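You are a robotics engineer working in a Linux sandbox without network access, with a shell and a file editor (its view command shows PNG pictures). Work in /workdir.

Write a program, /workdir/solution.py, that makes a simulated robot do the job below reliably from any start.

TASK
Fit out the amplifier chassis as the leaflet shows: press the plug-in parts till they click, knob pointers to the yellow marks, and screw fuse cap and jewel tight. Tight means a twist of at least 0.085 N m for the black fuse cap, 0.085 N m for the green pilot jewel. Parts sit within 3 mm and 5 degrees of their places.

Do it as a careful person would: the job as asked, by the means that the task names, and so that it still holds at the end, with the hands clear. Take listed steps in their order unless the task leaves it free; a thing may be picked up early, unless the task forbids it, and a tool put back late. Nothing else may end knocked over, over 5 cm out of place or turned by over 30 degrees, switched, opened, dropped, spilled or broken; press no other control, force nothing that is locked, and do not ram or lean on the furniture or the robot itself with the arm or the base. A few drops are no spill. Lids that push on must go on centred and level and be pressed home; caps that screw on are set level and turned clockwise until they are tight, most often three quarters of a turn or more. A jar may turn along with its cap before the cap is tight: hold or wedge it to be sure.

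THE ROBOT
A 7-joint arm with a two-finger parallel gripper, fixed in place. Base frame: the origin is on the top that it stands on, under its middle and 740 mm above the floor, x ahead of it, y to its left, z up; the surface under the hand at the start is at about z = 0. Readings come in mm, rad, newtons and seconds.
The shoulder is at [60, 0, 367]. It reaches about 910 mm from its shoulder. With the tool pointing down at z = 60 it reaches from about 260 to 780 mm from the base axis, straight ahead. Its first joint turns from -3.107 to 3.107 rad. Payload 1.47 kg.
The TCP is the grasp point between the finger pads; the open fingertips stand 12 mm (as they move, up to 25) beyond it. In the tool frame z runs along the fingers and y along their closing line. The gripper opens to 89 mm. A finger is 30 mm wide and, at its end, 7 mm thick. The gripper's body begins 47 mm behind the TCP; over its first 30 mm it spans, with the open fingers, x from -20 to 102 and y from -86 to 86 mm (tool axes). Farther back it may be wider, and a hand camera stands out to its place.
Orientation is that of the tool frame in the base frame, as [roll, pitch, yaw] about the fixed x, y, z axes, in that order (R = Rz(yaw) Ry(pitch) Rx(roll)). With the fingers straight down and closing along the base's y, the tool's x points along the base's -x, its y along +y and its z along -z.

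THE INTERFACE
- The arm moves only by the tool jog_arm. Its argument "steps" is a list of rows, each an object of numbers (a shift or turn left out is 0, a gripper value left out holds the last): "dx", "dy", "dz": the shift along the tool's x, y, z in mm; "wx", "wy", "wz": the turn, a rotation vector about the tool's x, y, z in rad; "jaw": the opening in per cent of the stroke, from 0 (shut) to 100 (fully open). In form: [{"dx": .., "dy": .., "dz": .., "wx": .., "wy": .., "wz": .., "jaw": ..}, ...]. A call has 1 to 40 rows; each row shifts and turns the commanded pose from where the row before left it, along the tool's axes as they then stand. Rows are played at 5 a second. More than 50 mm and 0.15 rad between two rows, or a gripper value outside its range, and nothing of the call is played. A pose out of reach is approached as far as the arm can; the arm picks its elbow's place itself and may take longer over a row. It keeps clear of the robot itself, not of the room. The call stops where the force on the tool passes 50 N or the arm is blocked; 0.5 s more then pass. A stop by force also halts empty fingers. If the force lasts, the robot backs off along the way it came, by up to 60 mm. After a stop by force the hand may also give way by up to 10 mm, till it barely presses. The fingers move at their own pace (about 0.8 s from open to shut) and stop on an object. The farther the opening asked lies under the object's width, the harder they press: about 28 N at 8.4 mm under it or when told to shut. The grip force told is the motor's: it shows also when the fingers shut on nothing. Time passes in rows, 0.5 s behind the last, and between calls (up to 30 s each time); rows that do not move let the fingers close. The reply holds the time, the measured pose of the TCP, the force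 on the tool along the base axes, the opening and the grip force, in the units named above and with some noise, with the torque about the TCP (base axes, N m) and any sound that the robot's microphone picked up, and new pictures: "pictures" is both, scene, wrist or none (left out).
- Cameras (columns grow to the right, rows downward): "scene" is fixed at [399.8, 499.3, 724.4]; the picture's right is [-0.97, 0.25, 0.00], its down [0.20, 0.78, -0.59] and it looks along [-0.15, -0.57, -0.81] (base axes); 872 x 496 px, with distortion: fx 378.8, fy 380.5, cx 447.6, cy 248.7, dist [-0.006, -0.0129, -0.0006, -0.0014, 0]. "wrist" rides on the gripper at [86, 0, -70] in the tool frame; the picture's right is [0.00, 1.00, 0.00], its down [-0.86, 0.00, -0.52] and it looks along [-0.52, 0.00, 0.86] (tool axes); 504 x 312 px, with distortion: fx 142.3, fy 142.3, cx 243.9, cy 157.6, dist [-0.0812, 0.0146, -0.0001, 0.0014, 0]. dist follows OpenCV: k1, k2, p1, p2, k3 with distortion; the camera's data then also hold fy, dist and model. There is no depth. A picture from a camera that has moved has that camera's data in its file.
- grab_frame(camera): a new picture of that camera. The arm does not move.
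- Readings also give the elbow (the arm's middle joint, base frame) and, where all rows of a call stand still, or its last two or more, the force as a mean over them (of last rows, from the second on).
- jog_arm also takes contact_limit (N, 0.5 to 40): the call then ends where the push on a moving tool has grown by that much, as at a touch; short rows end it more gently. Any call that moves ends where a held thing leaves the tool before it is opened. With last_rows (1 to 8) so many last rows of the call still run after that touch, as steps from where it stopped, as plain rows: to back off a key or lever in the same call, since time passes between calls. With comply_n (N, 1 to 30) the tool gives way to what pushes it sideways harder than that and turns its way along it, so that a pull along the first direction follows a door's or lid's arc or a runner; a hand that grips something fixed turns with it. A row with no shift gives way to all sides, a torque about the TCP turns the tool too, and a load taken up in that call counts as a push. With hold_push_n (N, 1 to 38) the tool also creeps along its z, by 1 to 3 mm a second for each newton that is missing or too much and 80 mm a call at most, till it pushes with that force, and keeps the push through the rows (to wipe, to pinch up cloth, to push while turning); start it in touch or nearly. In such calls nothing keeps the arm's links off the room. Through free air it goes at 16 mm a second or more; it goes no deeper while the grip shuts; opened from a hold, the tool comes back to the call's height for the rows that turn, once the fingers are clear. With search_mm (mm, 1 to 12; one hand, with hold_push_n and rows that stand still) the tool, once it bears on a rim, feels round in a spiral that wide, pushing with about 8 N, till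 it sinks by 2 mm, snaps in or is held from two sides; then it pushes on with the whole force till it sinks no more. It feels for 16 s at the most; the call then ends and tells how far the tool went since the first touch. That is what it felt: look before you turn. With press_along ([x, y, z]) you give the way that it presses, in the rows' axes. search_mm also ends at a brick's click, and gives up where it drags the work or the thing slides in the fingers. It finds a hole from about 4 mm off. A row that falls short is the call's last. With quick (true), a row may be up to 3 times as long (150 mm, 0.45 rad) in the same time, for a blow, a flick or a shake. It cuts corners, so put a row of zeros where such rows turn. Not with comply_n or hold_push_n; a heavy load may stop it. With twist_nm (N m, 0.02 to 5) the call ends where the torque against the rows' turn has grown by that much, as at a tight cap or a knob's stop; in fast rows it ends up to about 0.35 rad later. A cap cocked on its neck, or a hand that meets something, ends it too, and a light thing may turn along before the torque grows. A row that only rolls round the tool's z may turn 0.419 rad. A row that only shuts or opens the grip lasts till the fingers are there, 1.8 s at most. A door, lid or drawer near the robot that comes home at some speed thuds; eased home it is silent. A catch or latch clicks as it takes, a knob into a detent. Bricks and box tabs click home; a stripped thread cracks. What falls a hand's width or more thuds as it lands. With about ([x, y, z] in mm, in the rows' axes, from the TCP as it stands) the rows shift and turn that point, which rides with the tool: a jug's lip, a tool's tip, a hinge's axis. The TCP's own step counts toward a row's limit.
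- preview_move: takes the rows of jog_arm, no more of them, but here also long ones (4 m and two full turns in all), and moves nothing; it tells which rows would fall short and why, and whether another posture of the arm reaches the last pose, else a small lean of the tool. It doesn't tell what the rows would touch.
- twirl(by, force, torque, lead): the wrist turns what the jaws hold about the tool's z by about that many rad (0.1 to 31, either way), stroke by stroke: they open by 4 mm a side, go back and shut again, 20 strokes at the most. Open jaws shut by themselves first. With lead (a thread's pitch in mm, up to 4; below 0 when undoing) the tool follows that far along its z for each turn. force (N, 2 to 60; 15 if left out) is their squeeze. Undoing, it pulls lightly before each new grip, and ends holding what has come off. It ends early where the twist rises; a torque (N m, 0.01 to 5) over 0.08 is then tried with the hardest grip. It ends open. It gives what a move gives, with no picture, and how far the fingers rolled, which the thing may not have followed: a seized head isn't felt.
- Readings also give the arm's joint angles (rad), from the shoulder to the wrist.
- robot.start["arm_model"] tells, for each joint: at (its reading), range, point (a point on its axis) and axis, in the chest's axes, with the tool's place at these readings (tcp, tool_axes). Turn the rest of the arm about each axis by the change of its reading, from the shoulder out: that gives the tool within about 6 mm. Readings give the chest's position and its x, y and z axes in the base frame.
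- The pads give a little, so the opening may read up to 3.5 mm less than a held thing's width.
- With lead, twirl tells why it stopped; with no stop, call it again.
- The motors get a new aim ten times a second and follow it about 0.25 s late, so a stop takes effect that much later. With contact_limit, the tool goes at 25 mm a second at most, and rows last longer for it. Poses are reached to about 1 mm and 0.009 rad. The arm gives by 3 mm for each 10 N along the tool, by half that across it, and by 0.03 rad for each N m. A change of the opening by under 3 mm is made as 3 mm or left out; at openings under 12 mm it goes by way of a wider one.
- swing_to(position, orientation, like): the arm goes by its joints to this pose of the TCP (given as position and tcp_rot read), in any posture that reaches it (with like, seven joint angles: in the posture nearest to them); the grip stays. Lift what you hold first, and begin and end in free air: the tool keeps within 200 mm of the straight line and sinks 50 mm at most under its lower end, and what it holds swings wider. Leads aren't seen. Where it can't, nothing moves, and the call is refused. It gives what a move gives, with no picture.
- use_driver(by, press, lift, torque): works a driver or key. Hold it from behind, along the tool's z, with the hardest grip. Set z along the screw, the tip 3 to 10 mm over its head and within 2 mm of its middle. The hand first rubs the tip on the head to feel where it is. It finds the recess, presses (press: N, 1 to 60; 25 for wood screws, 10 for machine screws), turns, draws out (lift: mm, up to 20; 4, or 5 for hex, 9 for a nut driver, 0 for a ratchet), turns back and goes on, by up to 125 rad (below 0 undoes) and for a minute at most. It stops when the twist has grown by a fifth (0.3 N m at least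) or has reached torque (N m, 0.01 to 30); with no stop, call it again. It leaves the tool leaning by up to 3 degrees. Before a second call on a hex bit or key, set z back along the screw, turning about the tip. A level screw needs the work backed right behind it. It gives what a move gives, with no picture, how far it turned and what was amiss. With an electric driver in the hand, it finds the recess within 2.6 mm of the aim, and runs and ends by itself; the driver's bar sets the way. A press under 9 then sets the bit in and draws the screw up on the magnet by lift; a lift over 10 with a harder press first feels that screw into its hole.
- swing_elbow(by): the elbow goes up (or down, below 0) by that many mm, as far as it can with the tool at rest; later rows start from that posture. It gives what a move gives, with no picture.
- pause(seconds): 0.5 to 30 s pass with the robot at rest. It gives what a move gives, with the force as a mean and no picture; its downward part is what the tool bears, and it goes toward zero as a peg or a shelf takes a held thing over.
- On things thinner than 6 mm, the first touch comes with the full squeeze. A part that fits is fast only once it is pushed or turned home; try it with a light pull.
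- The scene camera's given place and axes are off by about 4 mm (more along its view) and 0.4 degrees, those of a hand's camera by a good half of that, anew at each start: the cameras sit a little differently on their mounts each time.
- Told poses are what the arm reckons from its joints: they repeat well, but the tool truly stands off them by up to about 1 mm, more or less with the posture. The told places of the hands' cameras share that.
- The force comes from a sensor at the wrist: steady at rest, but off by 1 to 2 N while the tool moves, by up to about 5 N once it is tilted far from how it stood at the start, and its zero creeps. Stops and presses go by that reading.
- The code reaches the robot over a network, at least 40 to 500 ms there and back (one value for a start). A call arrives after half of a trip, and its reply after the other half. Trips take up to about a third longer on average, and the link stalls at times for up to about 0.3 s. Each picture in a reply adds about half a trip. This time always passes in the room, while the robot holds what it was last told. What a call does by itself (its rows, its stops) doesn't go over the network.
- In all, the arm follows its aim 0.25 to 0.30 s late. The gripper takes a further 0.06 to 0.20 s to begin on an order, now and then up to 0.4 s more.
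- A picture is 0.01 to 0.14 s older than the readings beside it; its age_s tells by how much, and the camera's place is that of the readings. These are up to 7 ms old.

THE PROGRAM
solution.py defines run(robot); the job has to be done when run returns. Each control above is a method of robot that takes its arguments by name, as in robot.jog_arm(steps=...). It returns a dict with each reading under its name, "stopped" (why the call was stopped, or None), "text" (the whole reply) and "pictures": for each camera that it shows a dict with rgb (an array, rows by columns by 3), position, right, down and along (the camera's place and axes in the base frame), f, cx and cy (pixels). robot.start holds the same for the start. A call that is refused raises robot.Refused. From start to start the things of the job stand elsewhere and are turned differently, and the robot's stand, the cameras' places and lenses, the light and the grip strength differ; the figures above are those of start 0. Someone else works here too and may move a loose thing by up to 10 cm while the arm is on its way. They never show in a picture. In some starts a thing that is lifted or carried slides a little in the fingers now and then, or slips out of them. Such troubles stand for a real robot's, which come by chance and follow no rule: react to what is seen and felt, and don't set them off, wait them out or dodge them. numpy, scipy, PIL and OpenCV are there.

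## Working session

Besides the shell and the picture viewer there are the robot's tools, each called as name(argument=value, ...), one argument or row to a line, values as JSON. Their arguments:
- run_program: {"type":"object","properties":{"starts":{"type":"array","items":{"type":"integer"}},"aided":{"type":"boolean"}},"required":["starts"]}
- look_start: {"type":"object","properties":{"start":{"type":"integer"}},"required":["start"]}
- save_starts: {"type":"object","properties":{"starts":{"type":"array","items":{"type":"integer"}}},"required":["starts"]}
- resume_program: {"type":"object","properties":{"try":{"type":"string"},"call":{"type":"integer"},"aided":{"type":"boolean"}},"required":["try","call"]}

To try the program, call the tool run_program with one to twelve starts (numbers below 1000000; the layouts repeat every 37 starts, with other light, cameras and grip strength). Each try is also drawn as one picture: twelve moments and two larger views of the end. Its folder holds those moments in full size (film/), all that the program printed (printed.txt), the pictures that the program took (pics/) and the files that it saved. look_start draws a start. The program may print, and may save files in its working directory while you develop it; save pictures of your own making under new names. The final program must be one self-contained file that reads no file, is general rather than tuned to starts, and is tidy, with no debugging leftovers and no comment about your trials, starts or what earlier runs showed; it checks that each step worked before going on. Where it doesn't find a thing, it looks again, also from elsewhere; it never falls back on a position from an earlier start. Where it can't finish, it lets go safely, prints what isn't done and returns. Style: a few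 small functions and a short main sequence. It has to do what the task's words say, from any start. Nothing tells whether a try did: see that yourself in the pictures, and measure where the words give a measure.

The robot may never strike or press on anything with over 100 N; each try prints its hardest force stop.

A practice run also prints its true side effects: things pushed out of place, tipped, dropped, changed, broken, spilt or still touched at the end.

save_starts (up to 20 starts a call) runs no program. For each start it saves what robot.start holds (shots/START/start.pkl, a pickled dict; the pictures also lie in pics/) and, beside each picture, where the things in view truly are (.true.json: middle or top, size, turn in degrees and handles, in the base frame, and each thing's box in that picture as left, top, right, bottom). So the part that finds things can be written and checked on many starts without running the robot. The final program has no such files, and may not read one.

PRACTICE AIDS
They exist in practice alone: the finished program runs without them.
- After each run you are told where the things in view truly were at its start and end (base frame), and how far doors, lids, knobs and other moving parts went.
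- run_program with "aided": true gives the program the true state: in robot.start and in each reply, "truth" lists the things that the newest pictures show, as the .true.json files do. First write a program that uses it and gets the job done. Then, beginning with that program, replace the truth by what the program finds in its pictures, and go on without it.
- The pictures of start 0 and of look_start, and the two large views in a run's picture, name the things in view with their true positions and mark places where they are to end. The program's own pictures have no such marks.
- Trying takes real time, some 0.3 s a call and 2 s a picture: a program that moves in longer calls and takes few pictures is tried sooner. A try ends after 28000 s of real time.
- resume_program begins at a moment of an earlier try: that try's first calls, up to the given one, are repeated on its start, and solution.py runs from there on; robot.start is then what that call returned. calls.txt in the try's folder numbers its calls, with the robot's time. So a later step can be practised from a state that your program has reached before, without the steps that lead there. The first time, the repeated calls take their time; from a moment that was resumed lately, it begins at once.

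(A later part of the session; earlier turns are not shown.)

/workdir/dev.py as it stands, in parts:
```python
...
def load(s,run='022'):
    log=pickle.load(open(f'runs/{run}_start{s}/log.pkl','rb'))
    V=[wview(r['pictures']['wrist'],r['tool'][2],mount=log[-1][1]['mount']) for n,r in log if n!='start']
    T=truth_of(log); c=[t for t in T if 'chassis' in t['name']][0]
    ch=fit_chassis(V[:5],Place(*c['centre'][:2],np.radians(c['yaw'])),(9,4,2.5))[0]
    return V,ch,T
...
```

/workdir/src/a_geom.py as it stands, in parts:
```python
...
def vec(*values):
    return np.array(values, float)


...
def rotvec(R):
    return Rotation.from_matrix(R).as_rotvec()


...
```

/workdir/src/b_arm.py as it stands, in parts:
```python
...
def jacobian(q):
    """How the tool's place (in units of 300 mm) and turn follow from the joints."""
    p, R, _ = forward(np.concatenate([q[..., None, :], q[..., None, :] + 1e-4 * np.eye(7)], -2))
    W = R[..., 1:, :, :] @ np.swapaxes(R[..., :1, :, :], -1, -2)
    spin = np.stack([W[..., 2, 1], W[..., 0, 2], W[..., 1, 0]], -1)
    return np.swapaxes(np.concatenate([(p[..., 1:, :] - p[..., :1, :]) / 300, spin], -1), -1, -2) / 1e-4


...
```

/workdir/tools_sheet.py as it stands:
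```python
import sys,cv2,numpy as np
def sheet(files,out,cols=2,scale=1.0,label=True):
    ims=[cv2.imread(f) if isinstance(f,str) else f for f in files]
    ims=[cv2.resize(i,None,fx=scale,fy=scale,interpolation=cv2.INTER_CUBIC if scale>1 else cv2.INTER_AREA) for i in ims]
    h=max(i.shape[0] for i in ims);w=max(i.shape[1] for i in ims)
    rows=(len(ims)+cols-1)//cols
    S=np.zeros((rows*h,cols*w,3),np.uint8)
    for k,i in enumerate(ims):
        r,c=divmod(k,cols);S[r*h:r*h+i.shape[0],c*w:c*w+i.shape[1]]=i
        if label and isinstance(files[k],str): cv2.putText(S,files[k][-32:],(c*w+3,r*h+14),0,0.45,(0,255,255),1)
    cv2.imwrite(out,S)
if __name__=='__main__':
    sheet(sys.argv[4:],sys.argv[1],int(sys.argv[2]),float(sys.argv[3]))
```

```bash
cd /workdir; cat > t7.py <<'E'
from dev import *
from scipy.optimize import nnls
L=pickle.load(open('runs/028_start6/spy.pkl','rb'))
def pose(r): return vec(*r['position']),Rotation.from_euler('xyz',r['tcp_rot']).as_matrix()
def wr(r): return np.r_[r.get('mean force',r['contact_force']),vec(*r['ft_torque'])*1000]
A=[];B=[]
for i,(n,a,r) in enumerate(L):
    if a.get('contact_limit')==2.5 and r['opening']<1:
        p0,R0=pose(r); w0=wr(r); j=i+1; u=np.zeros(6); Rp=R0; out=[]
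        while j<len(L) and len(L[j][1].get('steps',[]))==3 and L[j][1]['steps'][1]=={}:
            s=L[j][2]; p,R=pose(s); w=wr(s)-w0; st=vec(*L[j][1]['steps'][0].values()); u+=np.r_[Rp@st[:3],Rp@st[3:]]; Rp=R
            J=jacobian(vec(*s['joint angles']))*vec(300,300,300,1,1,1)[:,None]
            M=np.c_[J*(J.T@w)/1000,np.r_[0,0,w[2],0,0,0],np.r_[w[:2],0,0,0,0]]; d=np.r_[p-p0,rotvec(R@R0.T)]; k=vec(1,1,1,150,150,150)
            A.append(M*k[:,None]); B.append((d-u)*k); j+=1
            if i in(85,292,568): print(j,'u',u*k,'d',d*k,'w',w[:3])
A=np.concatenate(A);B=np.concatenate(B); print(len(A)/6)
c,_=nnls(A,B); np.set_printoptions(precision=5); print(c,np.std(B),np.std(A@c-B))
G=np.array([[1,1,0,0,0,0,0,0,0],[0,0,1,1,1,0,0,0,0],[0,0,0,0,0,1,1,0,0]],float).T
g,_=nnls(A@G,B); print(g,(A@G@g-B).reshape(-1,6).std(0))
print([i for i,(n,a,r) in enumerate(L) if a.get('contact_limit')==2.5 and r['opening']<1])
print(L[112][2]['joint angles'],L[113][1])
E
python3 t7.py
```

```text
87 u [-2.48 -1.85 -2.14 -0.21  0.72 -0.16] d [-1.7  -0.6  -0.3   0.21 -0.21  0.  ] w [0.39 0.04 3.53]
88 u [-3.63 -3.22 -4.19 -0.53  1.54 -0.34] d [-2.3  -1.8  -0.5   0.21  0.21 -1.05] w [-0.26  0.1   6.96]
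89 u [-4.63 -3.83 -6.41 -0.92  2.14  0.26] d [-1.9  -1.8  -0.6   0.42  0.43  0.3 ] w [-0.04  0.29 11.65]
90 u [-5.85 -4.35 -8.55 -1.43  2.57 -0.08] d [-3.1  -2.   -0.7   0.66 -0.23  0.  ] w [ 0.67  0.06 13.18]
91 u [ -5.84  -4.71 -10.48  -2.02   3.35  -0.28] d [-1.8  -1.5  -0.6   0.11  0.11  0.3 ] w [-0.19  0.36 16.79]
92 u [ -7.07  -5.35 -12.56  -2.28   3.97  -0.61] d [-3.2  -2.2  -4.3  -0.53  1.38 -1.05] w [ 0.68  0.73 14.5 ]
93 u [-2.86 -2.03 -8.28 -0.97  2.22 -0.59] d [-1.3  -0.8  -4.3   0.32  0.53 -1.05] w [-0.13 -0.05  7.98]
294 u [-0.92 -0.85 -0.73  0.    0.35 -0.48] d [-1.4  -0.7  -0.1  -0.13 -0.08 -0.  ] w [0.19 0.16 2.74]
295 u [-0.74 -1.15 -1.43  0.12  0.72 -0.97] d [-1.3  -1.    0.    0.5   0.98 -1.35] w [0.41 0.99 2.84]
296 u [-0.55 -0.91 -2.05 -0.08  0.31 -0.47] d [-1.2  -0.9  -0.1   0.39  0.57 -1.35] w [-0.64 -0.29  5.73]
297 u [-0.84 -1.24 -2.85 -0.41  0.32  0.  ] d [-1.3  -1.   -0.1   0.54  0.32 -0.3 ] w [-1.03  0.7   8.43]
298 u [-1.1  -1.13 -3.6  -0.7   0.51 -0.19] d [-1.2  -0.8  -0.1  -0.43  0.44 -0.3 ] w [-1.48  0.28 11.5 ]
299 u [-1.69 -1.4  -4.45 -0.4   0.69 -0.39] d [-1.2  -0.8  -0.1  -0.43  0.44 -0.3 ] w [-1.51  0.24 11.56]
300 u [-2.26 -1.7  -5.3  -0.12  0.87 -0.6 ] d [-1.4  -0.8  -0.2  -0.   -0.   -1.05] w [-0.07 -0.69 14.03]
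301 u [-2.23 -2.23 -6.07 -0.2   1.25 -0.37] d [-1.3  -0.9  -0.2   0.54  0.31 -1.05] w [ 0.1   0.66 16.48]
302 u [-2.16 -2.16 -6.74 -0.48  1.34 -0.09] d [-1.3  -0.9  -0.2   0.54  0.31 -1.05] w [-0.43  0.26 19.5 ]
303 u [-2.29 -2.33 -7.49 -0.84  1.5   0.19] d [-1.2  -0.9  -0.2  -0.02  0.68 -0.15] w [-1.22 -0.5  22.78]
304 u [-2.8  -2.87 -8.37 -0.96  1.52 -0.17] d [-1.2  -1.   -0.2   0.24  0.83 -0.15] w [-0.87  1.29 22.2 ]
305 u [-3.07 -2.59 -9.08 -0.98  1.31 -0.45] d [-1.3  -0.8  -0.2  -0.46 -0.1  -0.3 ] w [-1.1   0.94 25.13]
306 u [-3.37 -2.54 -9.83 -0.54  1.79 -0.63] d [-1.2  -1.   -0.2   0.47  0.45 -0.3 ] w [ 0.54 -0.11 27.75]
307 u [ -3.25  -2.69 -10.52  -0.86   1.78  -0.93] d [-1.3 -0.9 -0.2 -0.2  0.4 -0.6] w [ 0.02 -0.63 30.72]
308 u [ -3.32  -3.16 -11.3   -0.81   1.88  -1.02] d [-1.3 -0.9 -0.2 -0.2  0.4 -0.6] w [-0.06 -0.55 30.69]
309 u [ -3.36  -3.58 -12.07  -0.74   1.97  -1.11] d [-1.3 -0.8 -0.2 -0.2  0.4 -0.6] w [-0.49 -0.96 33.68]
310 u [ -3.59  -4.26 -12.91  -0.74   2.13  -1.19] d [-1.3  -0.9  -0.2   0.13  0.42 -0.6 ] w [-0.4   0.31 36.19]
311 u [ -3.7   -4.34 -13.64  -0.79   2.2   -1.22] d [-1.3  -0.9  -0.3  -0.13  0.27 -0.6 ] w [-0.85 -0.01 39.03]
312 u [ -3.9   -4.53 -14.34  -0.73   2.4   -1.24] d [-1.3  -0.9  -0.3   0.13  0.42 -0.6 ] w [-0.37  1.79 38.77]
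313 u [ -3.85  -4.   -14.9   -0.56   2.39  -1.19] d [-1.3  -0.9  -0.3  -0.13  0.27 -0.6 ] w [-1.29 -0.31 42.26]
314 u [ -0.56  -1.09 -11.2   -0.37   0.84  -0.83] d [-0.6  -0.4   0.1  -0.66  0.83 -0.6 ] w [-5.83 -2.68 33.45]
570 u [-1.71 -2.11 -2.07 -0.78  0.99 -0.37] d [-1.   -1.   -0.1  -0.1   1.36  0.  ] w [0.48 0.87 2.84]
571 u [-2.48 -3.05 -3.82 -1.33  0.92 -0.72] d [-1.   -0.8  -0.3  -0.06  0.69 -0.3 ] w [0.81 0.74 5.92]
572 u [-3.1  -4.05 -5.48 -1.86  1.27 -0.88] d [-1.1  -1.2  -0.3   0.44  0.43 -0.3 ] w [0.82 1.5  7.31]
573 u [-3.57 -4.53 -6.98 -2.66  1.76 -1.02] d [-0.4  -0.6  -0.4  -0.74  0.99 -1.05] w [ 0.73  1.35 10.67]
574 u [-4.45 -5.5  -8.5  -2.64  1.85 -0.66] d [-0.8  -1.1  -0.4  -0.46  0.8  -1.05] w [ 1.17  1.83 12.37]
575 u [-4.92 -5.87 -9.84 -2.72  2.01 -0.29] d [-0.9  -1.1  -0.5  -0.31  0.54 -1.05] w [ 1.27  1.8  14.02]
576 u [ -5.23  -6.18 -11.13  -2.88   2.32   0.07] d [-0.9  -1.1  -0.6   0.2   0.84  0.3 ] w [ 1.19  1.37 17.15]
577 u [ -5.62  -6.78 -12.58  -3.49   2.49  -0.55] d [-0.7  -0.5  -0.7  -0.61  1.06 -1.05] w [ 1.1   1.09 19.6 ]
578 u [ -6.22  -7.96 -14.13  -3.58   2.54  -0.24] d [-1.5  -1.2  -0.9  -0.35  1.21 -1.05] w [ 0.97  1.81 21.14]
579 u [ -6.3   -8.27 -15.52  -3.76   2.43   0.15] d [-1.3  -0.7  -1.   -0.81 -0.1   0.45] w [ 0.    1.58 24.82]
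580 u [ -7.02  -9.16 -17.19  -3.76   3.35  -0.42] d [-1.5  -1.3  -1.2  -0.43  1.34 -0.6 ] w [-0.39  1.12 27.13]
581 u [ -7.77  -9.84 -19.03  -4.11   3.34  -0.25] d [ 0.   -0.3  -1.9   0.37  0.56 -0.6 ] w [ 2.71  3.74 26.83]
582 u [ -0.95  -0.36 -10.5   -0.49   0.55  -0.17] d [ 0.2   0.1  -1.9  -0.06  0.69 -0.6 ] w [-5.14 -6.2  20.66]
114.0
[0.00073 0.00121 0.00146 0.00109 0.00099 0.00091 0.0226  0.26999 0.24718] 3.526203727363621 0.5467746478351427
[0.00294 0.00096 0.     ] [0.93916 0.91523 2.59719 0.82187 0.70481 0.56691]
[85, 183, 250, 292, 350, 404, 447, 537, 568, 615, 708, 763]
[1.751, -0.623, -1.607, 2.204, 2.402, -1.042, 0.37] {'position': [623.0966283792758, -8.301113225323705, 386.51635420396497], 'like': [1.3782290176087737, -0.3931322705697792, -1.2296985286768227, 2.32991903556315, 1.1444109080574592, -0.10163609787635838, 0.33520654419630697], 'orientation': [-2.162308739618812, 0.24070331639014864, -1.4233368701104736]}
```

```bash
cd /workdir; ls; wc src/*.py; tail -5 /tmp/b32.log; ps aux | grep python | head; ls -la data | head -30
```

```text
__pycache__
base0.py
cam0.py
data
dev.py
endnet.py
ends.py
ev0.py
ev1.py
ev2.py
ev3.py
exp1.py
exp10.py
exp11.py
exp12.py
exp2.py
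exp3.py
exp4.py
exp5.py
exp6.py
exp7.py
exp8.py
exp9.py
explib.py
fix1.py
kin0.py
kin1.py
label.py
learn.py
lib0.py
m1.py
m2.py
m3.py
m4.py
m5.py
m6.py
mk.sh
net.py
old
pack.py
paint.py
pics
pl1.py
pl2.py
pl3.py
pl4.py
pl5.py
pl6.py
prep.py
relabel.py
runs
shots
solution.py
spy.py
src
start0
t1.py
t2.py
t3.py
t4.py
t5.py
t6.py
t7.py
tools_dump.py
tools_sheet.py
tr.sh
v
   155    615   5056 src/a_geom.py
   232   1596  12075 src/b_arm.py
   112    683   5787 src/c_view.py
    82    638   4501 src/d_chassis.py
    70    523   4073 src/e_parts.py
   102    791   6327 src/f_bench.py
   146   1068   8739 src/g_sight.py
   221   1829  12542 src/h_plan.py
   166   1113   9576 src/i_shop.py
   302   1468  13097 src/j_job.py
   195    243  22608 src/z_weights.py
  1783  10567 104381 total
42000 1795 [0.215 0.   ] [0.318 0.   ] [88 70 90 67 56 60 72 86 61 65 84 38 83 55 77 60]
49000 2102 [0.2 0. ] [0.297 0.   ] [86 62 88 62 70 64 70 86 66 68 89 42 78 53 80 65]
56000 2407 [0.187 0.   ] [0.263 0.   ] [88 61 91 67 63 70 70 86 66 69 88 42 84 58 80 64]
63000 2704 [0.174 0.   ] [0.247 0.   ] [90 74 91 69 69 70 72 87 68 69 89 41 87 54 75 70]
70000 2987 [0.168 0.   ] [0.237 0.   ] [90 69 91 69 71 68 74 87 70 68 86 42 83 55 74 70]
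agent     2795  0.0  0.0   4320  2628 ?        S    03:26   0:00 grep python
total 2195516
drwxr-xr-x  2 agent agent     4096 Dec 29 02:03 .
drwxr-xr-x 11 agent agent     4096 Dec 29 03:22 ..
-rw-r--r--  1 agent agent 30264393 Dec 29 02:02 37.pkl
-rw-r--r--  1 agent agent  4560139 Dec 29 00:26 37_bench.pk
-rw-r--r--  1 agent agent  1956618 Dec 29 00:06 37_ends.pk
-rw-r--r--  1 agent agent     2754 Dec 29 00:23 37_labels.pkl
-rw-r--r--  1 agent agent 28933760 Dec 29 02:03 37_xy.npy
-rw-r--r--  1 agent agent 24597482 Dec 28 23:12 38.pkl
-rw-r--r--  1 agent agent  4559083 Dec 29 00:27 38_bench.pk
-rw-r--r--  1 agent agent  1590560 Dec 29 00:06 38_ends.pk
-rw-r--r--  1 agent agent     2754 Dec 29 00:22 38_labels.pkl
-rw-r--r--  1 agent agent 23272832 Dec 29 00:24 38_xy.npy
-rw-r--r--  1 agent agent 29005117 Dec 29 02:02 39.pkl
-rw-r--r--  1 agent agent  4561707 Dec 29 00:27 39_bench.pk
-rw-r--r--  1 agent agent  2026981 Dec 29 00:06 39_ends.pk
-rw-r--r--  1 agent agent     2754 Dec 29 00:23 39_labels.pkl
-rw-r--r--  1 agent agent 27675776 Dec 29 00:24 39_xy.npy
-rw-r--r--  1 agent agent 27745841 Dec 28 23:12 40.pkl
-rw-r--r--  1 agent agent  4559403 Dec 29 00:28 40_bench.pk
-rw-r--r--  1 agent agent  1822784 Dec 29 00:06 40_ends.pk
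-rw-r--r--  1 agent agent     2754 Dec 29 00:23 40_labels.pkl
-rw-r--r--  1 agent agent 26417792 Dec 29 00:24 40_xy.npy
-rw-r--r--  1 agent agent 26486396 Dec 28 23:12 41.pkl
-rw-r--r--  1 agent agent  4561547 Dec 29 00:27 41_bench.pk
-rw-r--r--  1 agent agent  1506155 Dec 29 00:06 41_ends.pk
-rw-r--r--  1 agent agent     2754 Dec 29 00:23 41_labels.pkl
-rw-r--r--  1 agent agent 25159808 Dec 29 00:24 41_xy.npy
-rw-r--r--  1 agent agent 29004948 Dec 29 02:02 42.pkl
-rw-r--r--  1 agent agent  4562795 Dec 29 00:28 42_bench.pk
```

```bash
cd /workdir; cat src/a_geom.py src/b_arm.py
```

```text
import base64
import functools
import io
import itertools
import lzma
from types import SimpleNamespace

import cv2
import numpy as np
from numpy.lib.stride_tricks import sliding_window_view
from scipy.optimize import least_squares
from scipy.spatial.transform import Rotation
from scipy.special import softmax

# ---------------------------------------------------------------- geometry

UP, SKEW = np.array([0.0, 0.0, 1.0]), np.array([0.61, 0.53, 0.59])


def vec(*values):
    return np.array(values, float)


def norm(v):
    return np.sqrt(dot(v, v))


def dot(a, b):
    return np.einsum("...i,...i->...", a, b)


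def unit(v):
    return v / np.maximum(norm(v), 1e-9)[..., None]


def wrap(angle):
    return (angle + np.pi) % (2 * np.pi) - np.pi


def heading(angle):
    """The level unit vector at this angle from the base's x."""
    return np.stack([np.cos(angle), np.sin(angle), np.zeros(np.shape(angle))], -1)


def turn(axis, angle):
    """Rotation matrices about x, y or z (axis 0, 1 or 2)."""
    j, k = (axis + 1) % 3, (axis + 2) % 3
    R = np.zeros(np.shape(angle) + (3, 3))
    R[..., axis, axis] = 1
    R[..., j, j] = R[..., k, k] = np.cos(angle)
    R[..., k, j], R[..., j, k] = np.sin(angle), -np.sin(angle)
    return R


def frame(z, x):
    """Rotation matrices with this z axis and an x axis as near as can be to x."""
    z = unit(z)
    x = unit(x - z * dot(x, z)[..., None])
    return np.stack(np.broadcast_arrays(x, np.cross(z, x), z), -1)


def rotvec(R):
    return Rotation.from_matrix(R).as_rotvec()


def rotation(v):
    return Rotation.from_rotvec(v).as_matrix()


def angle_between(a, b):
    return np.arctan2(norm(np.cross(a, b)), dot(a, b))


def grid(*axes):
    """All combinations of the values, one column for each axis."""
    return np.stack(np.meshgrid(*axes, indexing="ij"), -1).reshape(-1, len(axes)).astype(float)


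def climb(score, starts, spread, rounds=10, tries=24):
    """Moves each row of starts to where score is highest nearby. Gives the rows and their scores."""
    x, rng = starts, np.random.default_rng(0)
    for shrink in np.geomspace(1, 0.08, rounds):
        steps = shrink * spread * rng.normal(size=(len(x), tries // 2, x.shape[1]))
        trials = x[:, None] + np.concatenate([steps, -steps, 0 * steps[:, :1]], 1)
        scores = score(trials)
        best = np.take_along_axis(trials, np.argsort(-scores)[:, :4, None], 1)
        x = vec(0.5, 0.25, 0.15, 0.1) @ best
    return x, score(x[:, None])[:, 0]


class Place:
    """A level frame on the table."""

    def __init__(self, x, y, yaw):
        self.pose, self.R = vec(x, y, yaw), turn(2, yaw)

    def at(self, *local):
        return self.put(vec(*local))

    def put(self, points):
        return vec(*self.pose[:2], 0) + points @ self.R.T

    def take(self, points):
        return (points - vec(*self.pose[:2], 0)) @ self.R

    def box(self, centre, half):
        return Box(self.at(*centre), half, self.R)


class Box:
    def __init__(self, centre, half, R=np.eye(3)):
        self.centre, self.half, self.R = np.asarray(centre, float), np.asarray(half, float), R

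    def distance(self, points):
        d = np.abs((points - self.centre) @ self.R) - self.half
        return norm(np.maximum(d, 0)) + np.minimum(d.max(-1), 0)

    def hull(self):
        return self.centre + (grid(*[np.linspace(-1, 1, 9)] * 3) * self.half) @ self.R.T


class Cylinder:
    def __init__(self, foot, axis, length, radius):
        self.centre, self.axis = foot + axis * length / 2, axis
        self.half = vec(radius, length / 2)

    def distance(self, points):
        offset = points - self.centre
        along = offset @ self.axis
        a = np.sqrt(np.maximum(dot(offset, offset) - along ** 2, 0)) - self.half[0]
        b = np.abs(along) - self.half[1]
        return np.hypot(np.maximum(a, 0), np.maximum(b, 0)) + np.minimum(np.maximum(a, b), 0)

    def hull(self):
        rim = self.half[0] * heading(np.arange(16) * np.pi / 8) @ frame(self.axis, SKEW).T
        return self.centre + np.concatenate([rim - self.half[1] * self.axis, rim + self.half[1] * self.axis])


def clearance(balls, solids, far=40.0):
    """Least gap between sets of balls (..., n, [x, y, z, radius]) and the solids."""
    points, radii = balls[..., :3].reshape(-1, *balls.shape[-2:-1], 3), balls[..., 3].reshape(-1, balls.shape[-2])
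    gap = np.full(radii.shape[0], float(far))
    low, high, reach = points.min(0, initial=1e4), points.max(0, initial=-1e4), radii.max(0, initial=0) + far
    for solid in solids:
        near = norm(np.clip(solid.centre, low, high) - solid.centre) < norm(solid.half) + reach
        if near.any():
            gap = np.minimum(gap, (solid.distance(points[:, near]) - radii[:, near]).min(-1))
    return gap.reshape(balls.shape[:-2])


def carried(balls, p, R):
    """Balls given in a frame, placed at the poses (p, R) of that frame."""
    points = p[..., None, :] + balls[:, :3] @ np.swapaxes(R, -1, -2)
    return np.concatenate([points, np.broadcast_to(balls[:, 3:], points.shape[:-1] + (1,))], -1)


# ---------------------------------------------------------------- the robot's shape and motion

SHOULDER = vec(60, 0, 367)
UPPER_ARM, FOREARM, WRIST = vec(52.5, 0, 293), vec(-77.5, 0, 342.5), vec(-76, 0, 247)
STAND = [Box((5, 40, 85), (135, 170, 15)), Cylinder(vec(0, 0, 0), UP, 70, 110),
         Cylinder(vec(60, 0, 100), UP, 12, 64), Cylinder(vec(60, 0, 100), UP, 190, 48)]
TABLE = Box((0, 0, -50), (2000, 2000, 50))
POLE = Cylinder(vec(-100, 170, 100), UP, 900, 35)
JOINT_GIVE = 1e-6 * vec(0.6, 0.6, 1.5, 1.5, 1.5, 2.1, 2.1)  # rad for each N mm
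FULL_OPENING = 88.9
NOTHING = np.zeros((0, 4))
PAD_WIDTH, PAD_LENGTH = 30.0, 37.0


def fingertip(opening):
    """How far the fingertips stand beyond the TCP."""
    return np.sqrt(55.0 ** 2 - (opening / 2 - 9) ** 2) - 30


@functools.cache
def hand_balls(opening):
    """The gripper and its camera as balls in the tool frame."""
    y, z = opening / 2, fingertip(opening)
    finger = [grid(np.linspace(-11.5, 11.5, 5), [y + 3.5], z - 3.5 - vec(0, 6, 13, 21, 29, 37), [3.5]),
              grid([-4, 4], [y + 9.5], [z - 12], [4.5]), grid([-3, 3], [y + 12], [z - 21], [6]),
              grid([0], [y + 13], [z - 31], [9]), grid([-8, 8], [y + 11], [z - 47], [8]),
              grid([0], [y + 19], [z - 44], [9]), grid([0], [y + 26], [z - 59], [9]),
              grid([0], [0.75 * y + 46], [-40 - 0.72 * y], [11])]
    body = [grid([-7, 6, 19], np.linspace(-41, 41, 5), [-61], [13]), grid([3, 13], [-31, 0, 31], [-84], [23]),
            grid([-7, 13], [-31, 0, 31], [-106], [23]), grid([0], [-12, 12], [-135, -160], [40]),
            grid([-46], [-12, 12], [-97, -113], [16]), grid([93], [0], [-85], [20]),
            grid([66], [0], [-104], [12]), grid([0], [0], [-200, -240], [48])]
    finger = np.concatenate(finger)
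    return np.concatenate([finger, finger * (1, -1, 1, 1)] + body)


def forward(q):
    """The tool's pose, and the arm's links as balls, at joint angles q."""
    R3 = turn(2, q[..., 0]) @ turn(1, q[..., 1]) @ turn(2, q[..., 2])
    R4 = R3 @ turn(1, q[..., 3])
    R6 = R4 @ turn(2, q[..., 4]) @ turn(1, q[..., 5])
    elbow = SHOULDER + R3 @ UPPER_ARM
    wrist = elbow + R4 @ FOREARM
    links = [carried(grid([0], [0], [-100], [62]), elbow, R3), carried(grid([0], [-45, 45], [0], [58]), elbow, R3),
             carried(grid([0], [0], [-260, -180, -100], [52]), wrist, R4),
             carried(grid([0], [-40, 40], [0], [50]), wrist, R6)]
    return wrist + R6 @ WRIST, R6 @ turn(2, q[..., 6] + np.pi), np.concatenate(links, -2)


def postures(p, R, limits, q7=np.linspace(-2.95, 2.95, 60)):
    """All joint angles that give this tool pose, over a range of angles of the last joint."""
    R6 = R @ turn(2, -q7 - np.pi)
    span = p - R6 @ WRIST - SHOULDER
    d, l1, l2 = norm(span), norm(UPPER_ARM), norm(FOREARM)
    sx, sz = dot(span, R6[..., 0]), dot(span, R6[..., 2])
    with np.errstate(invalid="ignore"):
        q4 = np.arccos((d * d - l1 * l1 - l2 * l2) / (2 * l1 * l2))
        q4 += np.arctan2(UPPER_ARM[0], UPPER_ARM[2]) - np.arctan2(FOREARM[0], FOREARM[2])
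        span4 = FOREARM + turn(1, -q4) @ UPPER_ARM
        spread = np.arccos(span4[:, 2] / np.hypot(sx, sz))
    found = []
    for side in (1, -1):
        q6 = wrap(-np.arctan2(sx, sz) - side * spread)
        R5 = R6 @ turn(1, -q6)
        q5 = wrap(np.arctan2(0, span4[:, 0]) - np.arctan2(dot(span, R5[..., 1]), dot(span, R5[..., 0])))
        R3 = R5 @ turn(2, -q5) @ turn(1, -q4)
        q1, q3 = np.arctan2(R3[:, 1, 2], R3[:, 0, 2]), np.arctan2(R3[:, 2, 1], -R3[:, 2, 0])
        q2 = np.arccos(np.clip(R3[:, 2, 2], -1, 1))
        found += [np.stack([q1, q2, q3, q4, q5, q6, q7], 1),
                  np.stack([wrap(q1 + np.pi), -q2, wrap(q3 + np.pi), q4, q5, q6, q7], 1)]
    q = np.concatenate(found)
    return q[((q > limits[0] + 0.06) & (q < limits[1] - 0.06)).all(1)]


def jacobian(q):
    """How the tool's place (in units of 300 mm) and turn follow from the joints."""
    p, R, _ = forward(np.concatenate([q[..., None, :], q[..., None, :] + 1e-4 * np.eye(7)], -2))
    W = R[..., 1:, :, :] @ np.swapaxes(R[..., :1, :, :], -1, -2)
    spin = np.stack([W[..., 2, 1], W[..., 0, 2], W[..., 1, 0]], -1)
    return np.swapaxes(np.concatenate([(p[..., 1:, :] - p[..., :1, :]) / 300, spin], -1), -1, -2) / 1e-4


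def row(shift, spin):
    return dict(zip(("dx", "dy", "dz", "wx", "wy", "wz"), map(float, [*shift, *spin])))


class Trouble(Exception):
    """A step did not go as planned."""


class Arm:
    def __init__(self, robot):
        self.robot = robot
        self.limits = np.array(robot.start["arm_model"]["range"]).T
        self.load, self.clicked, self.bias = NOTHING, False, np.zeros(3)
        self.note(robot.start)

    def note(self, reply):
        self.reply, self.q = reply, vec(*reply["joint angles"])
        self.p, self.R = vec(*reply["position"]), Rotation.from_euler("xyz", reply["tcp_rot"]).as_matrix()
        self.opening, self.force = reply["opening"], reply["contact_force"] - self.bias
        self.clicked |= "snap" in reply.get("heard", "")
        return reply

    def jog(self, rows, **options):
        return self.note(self.robot.jog_arm(steps=rows, **options))

    def line(self, p, R=None, step=30.0, rest=0, **options):
        """Moves the tool straight to a pose, by step mm a row, and rests there for some rows."""
        R = self.R if R is None else R
        spin = rotvec(self.R.T @ R)
        n = int(np.clip(np.ceil(max(norm(p - self.p) / step, norm(spin) / 0.12)), 1, 40 - rest))
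        rows = [row((p - self.p) / n @ self.R @ rotation(spin * i / n), spin / n) for i in range(n)]
        return self.jog(rows + [{}] * rest, **options)

    def go(self, p, R=None, step=30.0):
        """Moves the tool straight to a pose in free air and checks that it got there."""
        for _ in range(2):
            if self.line(p, R, step, rest=1)["stopped"]:
                raise Trouble(f"the arm {self.reply['stopped']}")
            if norm(self.p - p) < 2:
                return
        raise Trouble("the arm fell short")

    def bear(self, force, p, R):
        """Pushes straight down with about this force while the tool stays over the pose (p, R).
        The joints give under a load, and not only upward, so their aim is set against that."""
        J = jacobian(self.q) * vec(300, 300, 300, 1, 1, 1)[:, None]
        aim = (J * JOINT_GIVE) @ J[:3].T @ (self.force - force * UP)
        aim += 0.7 * np.r_[(p - self.p) * (1, 1, 0), rotvec(R @ self.R.T)]
        return self.jog([row(aim[:3] @ self.R, aim[3:] @ self.R), {}, {}])

    def push(self, force, rows, **options):
        """Keeps a downward push through the rows."""
        return self.jog(rows, hold_push_n=force, press_along=(-UP @ self.R).tolist(), **options)

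    def ease(self):
        """Takes a push off."""
        if norm(self.force) > 3:
            self.bear(0, self.p, self.R)

    def tare(self):
        """Takes the force that shows now, in free air, for zero."""
        self.bias, self.force = vec(*self.reply["contact_force"]), np.zeros(3)

    def twist(self, centre):
        """The torque on the tool about the upright through centre."""
        return self.reply["ft_torque"][2] + np.cross(self.p - centre, self.force)[2] / 1000

    def jaws(self, opening):
        return self.jog([{"jaw": float(np.clip(100 * opening / FULL_OPENING, 0, 100))}])

    def body_clearance(self, q, solids, opening):
        """Gaps of the hand with its load, and of the links, to the solids and to the robot itself."""
        p, R, links = forward(q)
        hand = carried(np.concatenate([hand_balls(opening)[::2], hand_balls(opening)[-40:], self.load]), p, R)
        bulge = SHOULDER + (turn(2, q[..., :1]) @ vec(0, 30, -95))
        to_shoulder = (np.minimum(norm(hand[..., :3] - SHOULDER) - 89, norm(hand[..., :3] - bulge) - 110)
                       - hand[..., 3]).min(-1)
        to_forearm = (norm(hand[..., -40:, None, :3] - links[..., None, :5, :3])
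                      - hand[..., -40:, None, 3] - links[..., None, :5, 3]).min((-1, -2))
        own = np.minimum(np.minimum(to_shoulder, to_forearm), clearance(hand, STAND + [POLE]))
        return clearance(hand, solids + [TABLE]), np.minimum(clearance(links, solids + STAND + [POLE, TABLE]), own + 15)

    def posture_for(self, poses, solids, opening):
        """Joint angles at the first pose from which the arm can run through the others, and their cost."""
        path = [postures(*poses[0], self.limits)]
        if not len(path[0]):
            return None, np.inf
        cost = 0.12 * np.abs(path[0] - self.q).sum(1)
        for p, R in poses[1:]:
            nearby = postures(p, R, self.limits)
            if not len(nearby):
                return None, np.inf
            jump = norm(path[-1][:, None] - nearby)
            path.append(nearby[jump.argmin(1)])
            cost += jump.min(1) ** 2 + 10 * (jump.min(1) > 1.0)
        path = np.array(path)
        margin = np.minimum(path - self.limits[0], self.limits[1] - path).min((0, 2))
        weakest = np.linalg.svd(jacobian(path), compute_uv=False)[..., -1].min(0)
        gap = self.body_clearance(path, solids, opening)[1].min(0)
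        elbow = forward(path)[2][..., 1:3, 2].mean((0, 2))
        cost += 4 * np.maximum(0.4 - margin, 0) + 20 * np.maximum(0.15 - weakest, 0) + (660 - elbow) / 200
        cost += (40 - gap) / 30 + 10 * (gap < 15)
        return (path[0, cost.argmin()], cost.min()) if cost.min() < 10 else (None, np.inf)

    def route(self, goal, solids):
        """Joint waypoints to the goal along which nothing is touched; none if there is no such way."""
        ends = self.body_clearance(np.array([self.q, goal]), solids, self.opening)
        t = np.linspace(0, 1, 13)[:, None]

        def free(a, b):
            q = a[..., None, :] + t * (b - a)[..., None, :]
            hand, links = self.body_clearance(q, solids, self.opening)
            away = np.minimum(norm(q - self.q), norm(q - goal))
            need = np.minimum(25, min(ends[0].min(), 10) - 1 + 40 * away)
            p, R, _ = forward(q)
            upturn = R[..., 2, 2].max(-1) - R[..., [0, -1], 2, 2].max(-1)
            stray = norm(p - p[..., :1, :] - t * (p[..., -1:, :] - p[..., :1, :])).max(-1)
            sink = np.minimum(p[..., 0, 2], p[..., -1, 2]) - p[..., 2].min(-1)
            return ((hand > need) & (links > min(ends[1].min() - 1, 25))).all(-1) & (stray < 170) & (sink < 40) & (upturn < 0.25) & (R[..., 2, 2].max(-1) < -0.1)

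        if free(self.q, goal):
            return [goal]
        rng = np.random.default_rng(0)
        for spread in np.repeat([0.12, 0.25, 0.45, 0.7], 2):
            for share in (vec(0.5), vec(0.2, 0.8), vec(0.05, 0.5, 0.95)):
                bend = spread * (rng.normal(size=(40, 1, 7)) + 0.4 * rng.normal(size=(40, len(share), 7)))
                vias = np.clip(self.q + share[:, None] * (goal - self.q) + bend, *(self.limits + [[0.1], [-0.1]]))
                ways = np.concatenate([np.tile(self.q, (40, 1, 1)), vias, np.tile(goal, (40, 1, 1))], 1)
                for i in range(len(share) + 1):
                    ways = ways[free(ways[:, i], ways[:, i + 1])] if len(ways) else ways
                if len(ways):
                    return list(min(ways, key=lambda way: norm(np.diff(way, axis=0)).sum())[1:])
        return []

    def swing(self, goals, solids):
        """Goes by the joints to the first of these postures that it can get to. Tells whether it did."""
        for goal in goals:
            try:
                for q in (way := self.route(goal, solids)):
                    p, R, _ = forward(q)
                    self.note(self.robot.swing_to(position=p.tolist(), like=q.tolist(),
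                                                  orientation=Rotation.from_matrix(R).as_euler("xyz").tolist()))
                    if self.reply["stopped"]:
                        raise Trouble(f"the arm stopped: {self.reply['stopped']}")
                if way:
                    return True
            except self.robot.Refused:
                pass
        return False
```

```bash
cd /workdir; cat src/j_job.py
```

```text
# ---------------------------------------------------------------- the work

TIGHT, ATTEMPTS = 0.085, 10


class Seat:
    """Where a part belongs: its socket, the height of its foot when it is home, and that under which it has entered."""

    def __init__(self, kind, socket, home, entered):
        self.kind, self.socket, self.home, self.entered, self.part = kind, socket, home, entered, None


LEAFLET = [(OUTPUT_VALVE, OUTPUTS, 53.5, 61), (RECTIFIER_VALVE, [RECTIFIER], 53.5, 61), (CAPACITOR, CLAMPS, 51.6, 62),
           (PREAMP_VALVE, PREAMPS, 52.4, 57), (CAN, PREAMPS, 51.1, 57), (LINK_PLUG, [LINK], 52.5, 57),
           (CARTRIDGE, [FUSE], 51.5, 62), (FUSE_CAP, [FUSE], 60.0, 67), (BULB, [PILOT], 52.1, 59),
           (JEWEL, [PILOT], 56.8, 61.5), (KNOB, SHAFTS, 54.1, 63)]


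class Job:
    def __init__(self, robot):
        self.arm = Arm(robot)
        self.scene = Scene(self.arm)
        self.seats = [Seat(kind, socket, *heights) for kind, sockets, *heights in LEAFLET for socket in sockets]
        self.failures, self.taken, self.way_out = 0, None, None

    def whim(self):
        """A chance amount that makes the plans differ after failures."""
        return self.scene.rng.uniform(0, 0.7 * self.failures)

    def survey(self):
        self.scene.survey([seat.kind for seat in self.seats if not seat.part])

    def foot(self, seat):
        return self.scene.bench.chassis.at(*seat.socket, seat.home)

    # ---- taking and putting down

    def come_over(self, hold, p, R, q=None):
        """Brings the hand right above a pose."""
        solids = self.scene.solids()
        q = hold.reach(self.arm, p, R, solids)[0] if q is None else q
        if q is None or not self.arm.swing([q], solids + [AIRSPACE]):
            raise Trouble("there is no free way for the arm")
        self.way_out = hold, p, R
        self.arm.go(hold.descent(p)[1], R)
        self.arm.tare()

    def come_away(self):
        """Lifts the hand straight up, and back to where it came from."""
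        hold, p, _ = self.way_out
        top, above, _ = hold.descent(p)
        self.arm.ease()
        if self.arm.p[2] < above[2] - 3:
            self.arm.go(vec(*self.arm.p[:2], above[2]), step=6)
        self.arm.go(top)
        self.way_out = None

    def touch_down(self, p, R):
        """Lowers the hand gently until it touches. Gives how far over p that was."""
        self.arm.line(p - 4 * UP, R, step=1.5, contact_limit=2.5)
        return self.arm.p[2] - p[2]

    def take(self, part, hold, p, R):
        arm = self.arm
        arm.jaws(hold.opening)
        self.come_over(hold, p, R)
        if not self.scene.still_there(part):
            raise Trouble(f"the {part.kind.name} has moved")
        arm.line(p + 18 * UP, R, step=5, rest=1, contact_limit=5)
        if not arm.reply["stopped"]:
            arm.line(p, R, step=2, contact_limit=5)
        if arm.p[2] > p[2] + 2.5:
            raise Trouble(f"the fingers met something at the {part.kind.name}")
        arm.jaws(0)
        if not max(hold.width - 9, 2.5) < arm.opening < hold.width + 4:
            raise Trouble(f"the fingers didn't get the {part.kind.name}")
        self.scene.loose.remove(part)
        self.taken, arm.load = (part, hold, p, R), hold.load()
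        self.come_away()

    def let_go(self):
        self.arm.ease()
        self.taken, self.arm.load = None, NOTHING
        self.arm.jaws(self.way_out[0].opening)

    def put(self, part, hold, p, R, anyhow=False):
        """Puts the held part down, where it will rest as given."""
        self.come_over(hold, p, R)
        if self.touch_down(p, R) > 14 and not anyhow:
            raise Trouble("something is in the way on the table")
        self.let_go()
        self.scene.loose.append(part)
        self.come_away()

    def move(self, part):
        """Puts a part down in the open, upright if that is safe. Tells whether there was a way."""
        solids = self.scene.solids(part)
        spots = self.scene.bench.free_spots(part.middle, solids)
        spots = sorted(spots, key=lambda spot: self.whim())
        plan = plan_move(self.arm, part, True, spots, solids, self.whim)
        if plan[0] > 4:
            detour = plan_move(self.arm, part, False, spots, solids, self.whim)
            plan = detour if detour[0] + 1 < plan[0] else plan
        if plan[0] == np.inf:
            return None
        _, hold, take, put, goal = plan
        self.take(part, hold, *take)
        self.put(goal, hold, *put)
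        return goal

    def fetch(self, seat):
        """Takes a part for the seat from above, standing one up first if need be."""
        scene = self.scene
        if not any(part.kind is seat.kind for part in scene.loose):
            self.survey()
        choice = [part for part in scene.loose if part.kind is seat.kind]
        if not choice:
            raise Trouble(f"no {seat.kind.name} is to be seen")
        part = max(choice, key=lambda part: min(part.sureness, 0.3) * 4 + part.axis[2] + 2 * self.whim())
        for _ in range(5):
            part = scene.examine(part)
            if part.axis[2] > 0.97 and (plan := plan_fit(self.arm, part, self.foot(seat), scene.solids(part), self.whim)):
                return self.take(part, plan[0], *plan[1])
            part = self.move(part) or self.make_room(part)
        raise Trouble(f"the {seat.kind.name} won't stand up")

    def make_room(self, part):
        """Moves the nearest neighbour of a part that can't be taken."""
        gaps = [(clearance(other.balls(), part.solids(), 99), other) for other in self.scene.loose if other is not part]
        for gap, other in sorted(gaps, key=lambda pair: pair[0]):
            if gap < 70 and self.move(self.scene.examine(other)):
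                return min(self.scene.loose, key=lambda known: norm(known.middle - part.middle) + 99 * (known.kind is not part.kind))
        raise Trouble(f"the hand can't get at the {part.kind.name}")

    # ---- at the sockets

    def come_to_socket(self, seat, hold, p, R, q=None):
        """Brings the hand above a pose at a socket. Gives by how much a picture from there shifts the socket."""
        self.come_over(hold, p, R, q)
        chassis, marks = fit_chassis([self.scene.snap()], self.scene.bench.chassis)
        shift = chassis.at(*seat.socket, seat.home) - self.foot(seat)
        shift *= marks > 4 and norm(shift) < 4
        self.arm.go(hold.descent(p + shift)[1], R)
        return shift

    def enter(self, p, R, level):
        """Lowers the held part toward p, feeling for the socket if need be. Tells whether the TCP got under the level."""
        arm = self.arm
        for reach in (3, 5):
            self.touch_down(p, R)
            for _ in range(3):
                arm.bear(10, p, R)
                if arm.clicked or arm.p[2] < level:
                    return True
            arm.ease()
            arm.push(12, [{}] * 8, search_mm=reach)
            if arm.clicked or arm.p[2] < level:
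                return True
            arm.ease()
            arm.go(vec(*p[:2], arm.p[2] + 5), R)
        return False

    def insert(self, seat):
        """Sets the held part into its socket and lets go."""
        arm, hold, axes = self.arm, self.taken[1], turn(2, ROLLS)
        ways = placements(arm, hold, self.foot(seat), axes, self.scene.solids())
        if not ways:
            raise Trouble("the hand can't get at the socket")
        p, R = hold.on(self.foot(seat), axes[min(ways[:4], key=lambda i: self.whim())])
        p, arm.clicked = p + self.come_to_socket(seat, hold, p, R), False
        if not self.enter(p, R, p[2] + seat.entered - seat.home):
            raise Trouble(f"the {seat.kind.name} doesn't enter its socket")
        self.let_go()
        seat.part = Part(seat.kind, self.foot(seat) + UP * seat.kind.length / 2)
        self.scene.fitted.append(seat.part)
        self.come_away()

    def unseat(self, seat, why):
        """Gives a part up as loose again."""
        self.scene.fitted.remove(seat.part)
        self.scene.loose.append(seat.part)
        seat.part = None
        raise Trouble(f"the {seat.kind.name} {why}")

    def feel_top(self, seat):
        """Sets the shut fingertips on a part in its socket. Gives the tool's pose for when it is home."""
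        hold, q, p, R, _ = plan_stroke(self.arm, seat.kind, self.foot(seat), 0, self.scene.solids(seat.part), self.whim)
        slant = seat.kind.corners[-2, 1] * np.abs(R[2, 0] / R[2, 2])
        p = self.foot(seat) + UP * (seat.kind.length + slant) - fingertip(0) * R[:, 2]
        self.arm.jaws(0)
        self.come_over(hold, p, R, q)
        if not -3 < self.touch_down(p, R) < seat.entered - seat.home + 1:
            self.unseat(seat, "is not in its socket")
        return p, R

    def press(self, seat):
        """Presses a part home, no harder than it takes to click."""
        arm, (p, R) = self.arm, self.feel_top(seat)
        for _ in range(20):
            if arm.clicked or arm.force[2] > 44:
                break
            arm.bear(min(arm.force[2] + 8, 46), p, R)
        proud = arm.p[2] - p[2]
        self.come_away()
        if proud > 1.5:
            raise Trouble(f"the {seat.kind.name} doesn't go home")

    def strokes(self, seat, angle):
        """Turns a part in its socket stroke after stroke. Yields each time the angle and the twist at the end."""
        arm = self.arm
        hold, q, p, R, angle = plan_stroke(arm, seat.kind, self.foot(seat), angle, self.scene.solids(seat.part), self.whim)
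        arm.jaws(hold.opening)
        shift = self.come_to_socket(seat, hold, p, R, q)
        p, centre = p + shift, self.foot(seat) + shift
        arm.line(p, R, step=4, contact_limit=5)
        count = int(np.ceil(abs(angle) / 0.14))
        rows = [row(0 * UP, UP @ R * angle / count)] * count
        while True:
            if norm(arm.p - p) > 3:
                raise Trouble(f"the fingers met something at the {seat.kind.name}")
            idle = arm.twist(centre)
            arm.jaws(0)
            if abs(arm.opening - hold.width) > 4:
                self.unseat(seat, "is not in its socket")
            arm.push(5, rows, about=((vec(*centre[:2], arm.p[2]) - arm.p) @ arm.R).tolist(), twist_nm=TIGHT + 0.035)
            turned, twist = rotvec(arm.R @ R.T)[2], arm.twist(centre) - idle
            self.let_go()
            yield turned, twist
            arm.line(p, R, rest=1)

    def screw(self, seat):
        """Screws a cap on until it resists with more than the twist asked for, and checks that it is down."""
        total = 0
        for turned, twist in self.strokes(seat, -2.0):
            total -= turned
            if twist > TIGHT + 0.015:
                break
            if total > 12 * np.pi:
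                self.unseat(seat, "doesn't take the thread")
        self.come_away()
        p, _ = self.feel_top(seat)
        proud = self.arm.p[2] - p[2]
        self.come_away()
        if proud > 1.8:
            raise Trouble(f"the {seat.kind.name} jams")

    def align(self, seat):
        """Turns a knob until its pointer is at the mark."""
        for _ in range(8):
            self.arm.jaws(FULL_OPENING)
            angle = self.scene.pointer(seat.part)
            if abs(angle) < np.radians(2):
                return
            next(self.strokes(seat, angle))
            self.come_away()
        raise Trouble("the knob doesn't follow")

    # ---- the steps

    def recover(self):
        """After trouble: gets the hand clear and empty, putting a held part back where it was."""
        arm = self.arm
        arm.ease()
        if self.taken and arm.jog([{}] * 3)["opening"] < 2.5:
            part = self.taken[0]
            self.scene.loose.append(Part(part.kind, arm.p * (1, 1, 0) + UP * part.kind.radius, heading(0)))
            self.taken, arm.load = None, NOTHING
        if self.way_out:
            if not self.taken and arm.opening > 2.5:
                self.let_go()
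            self.come_away()
        if self.taken:
            self.put(*self.taken, anyhow=True)

    def fit(self, seat):
        """One step of the leaflet, tried again after trouble. Tells whether it is done."""
        for self.failures in range(ATTEMPTS):
            try:
                self.recover()
                if not self.scene.bench or self.failures % 4 == 3:
                    self.survey()
                if not seat.part:
                    self.fetch(seat)
                    self.insert(seat)
                if seat.kind is KNOB:
                    self.align(seat)
                (self.screw if seat.kind in (FUSE_CAP, JEWEL) else self.press)(seat)
                return True
            except Trouble as trouble:
                print(f"Trouble with the {seat.kind.name}: {trouble}.")
        return False


def run(robot):
    job = Job(robot)
    left = list(itertools.dropwhile(job.fit, job.seats))
    try:
        job.recover()
    except Trouble as trouble:
        print(f"The hand could not be cleared: {trouble}.")
    print("Not done: " + ", ".join(seat.kind.name for seat in left) if left else "The chassis is fitted out.")
```

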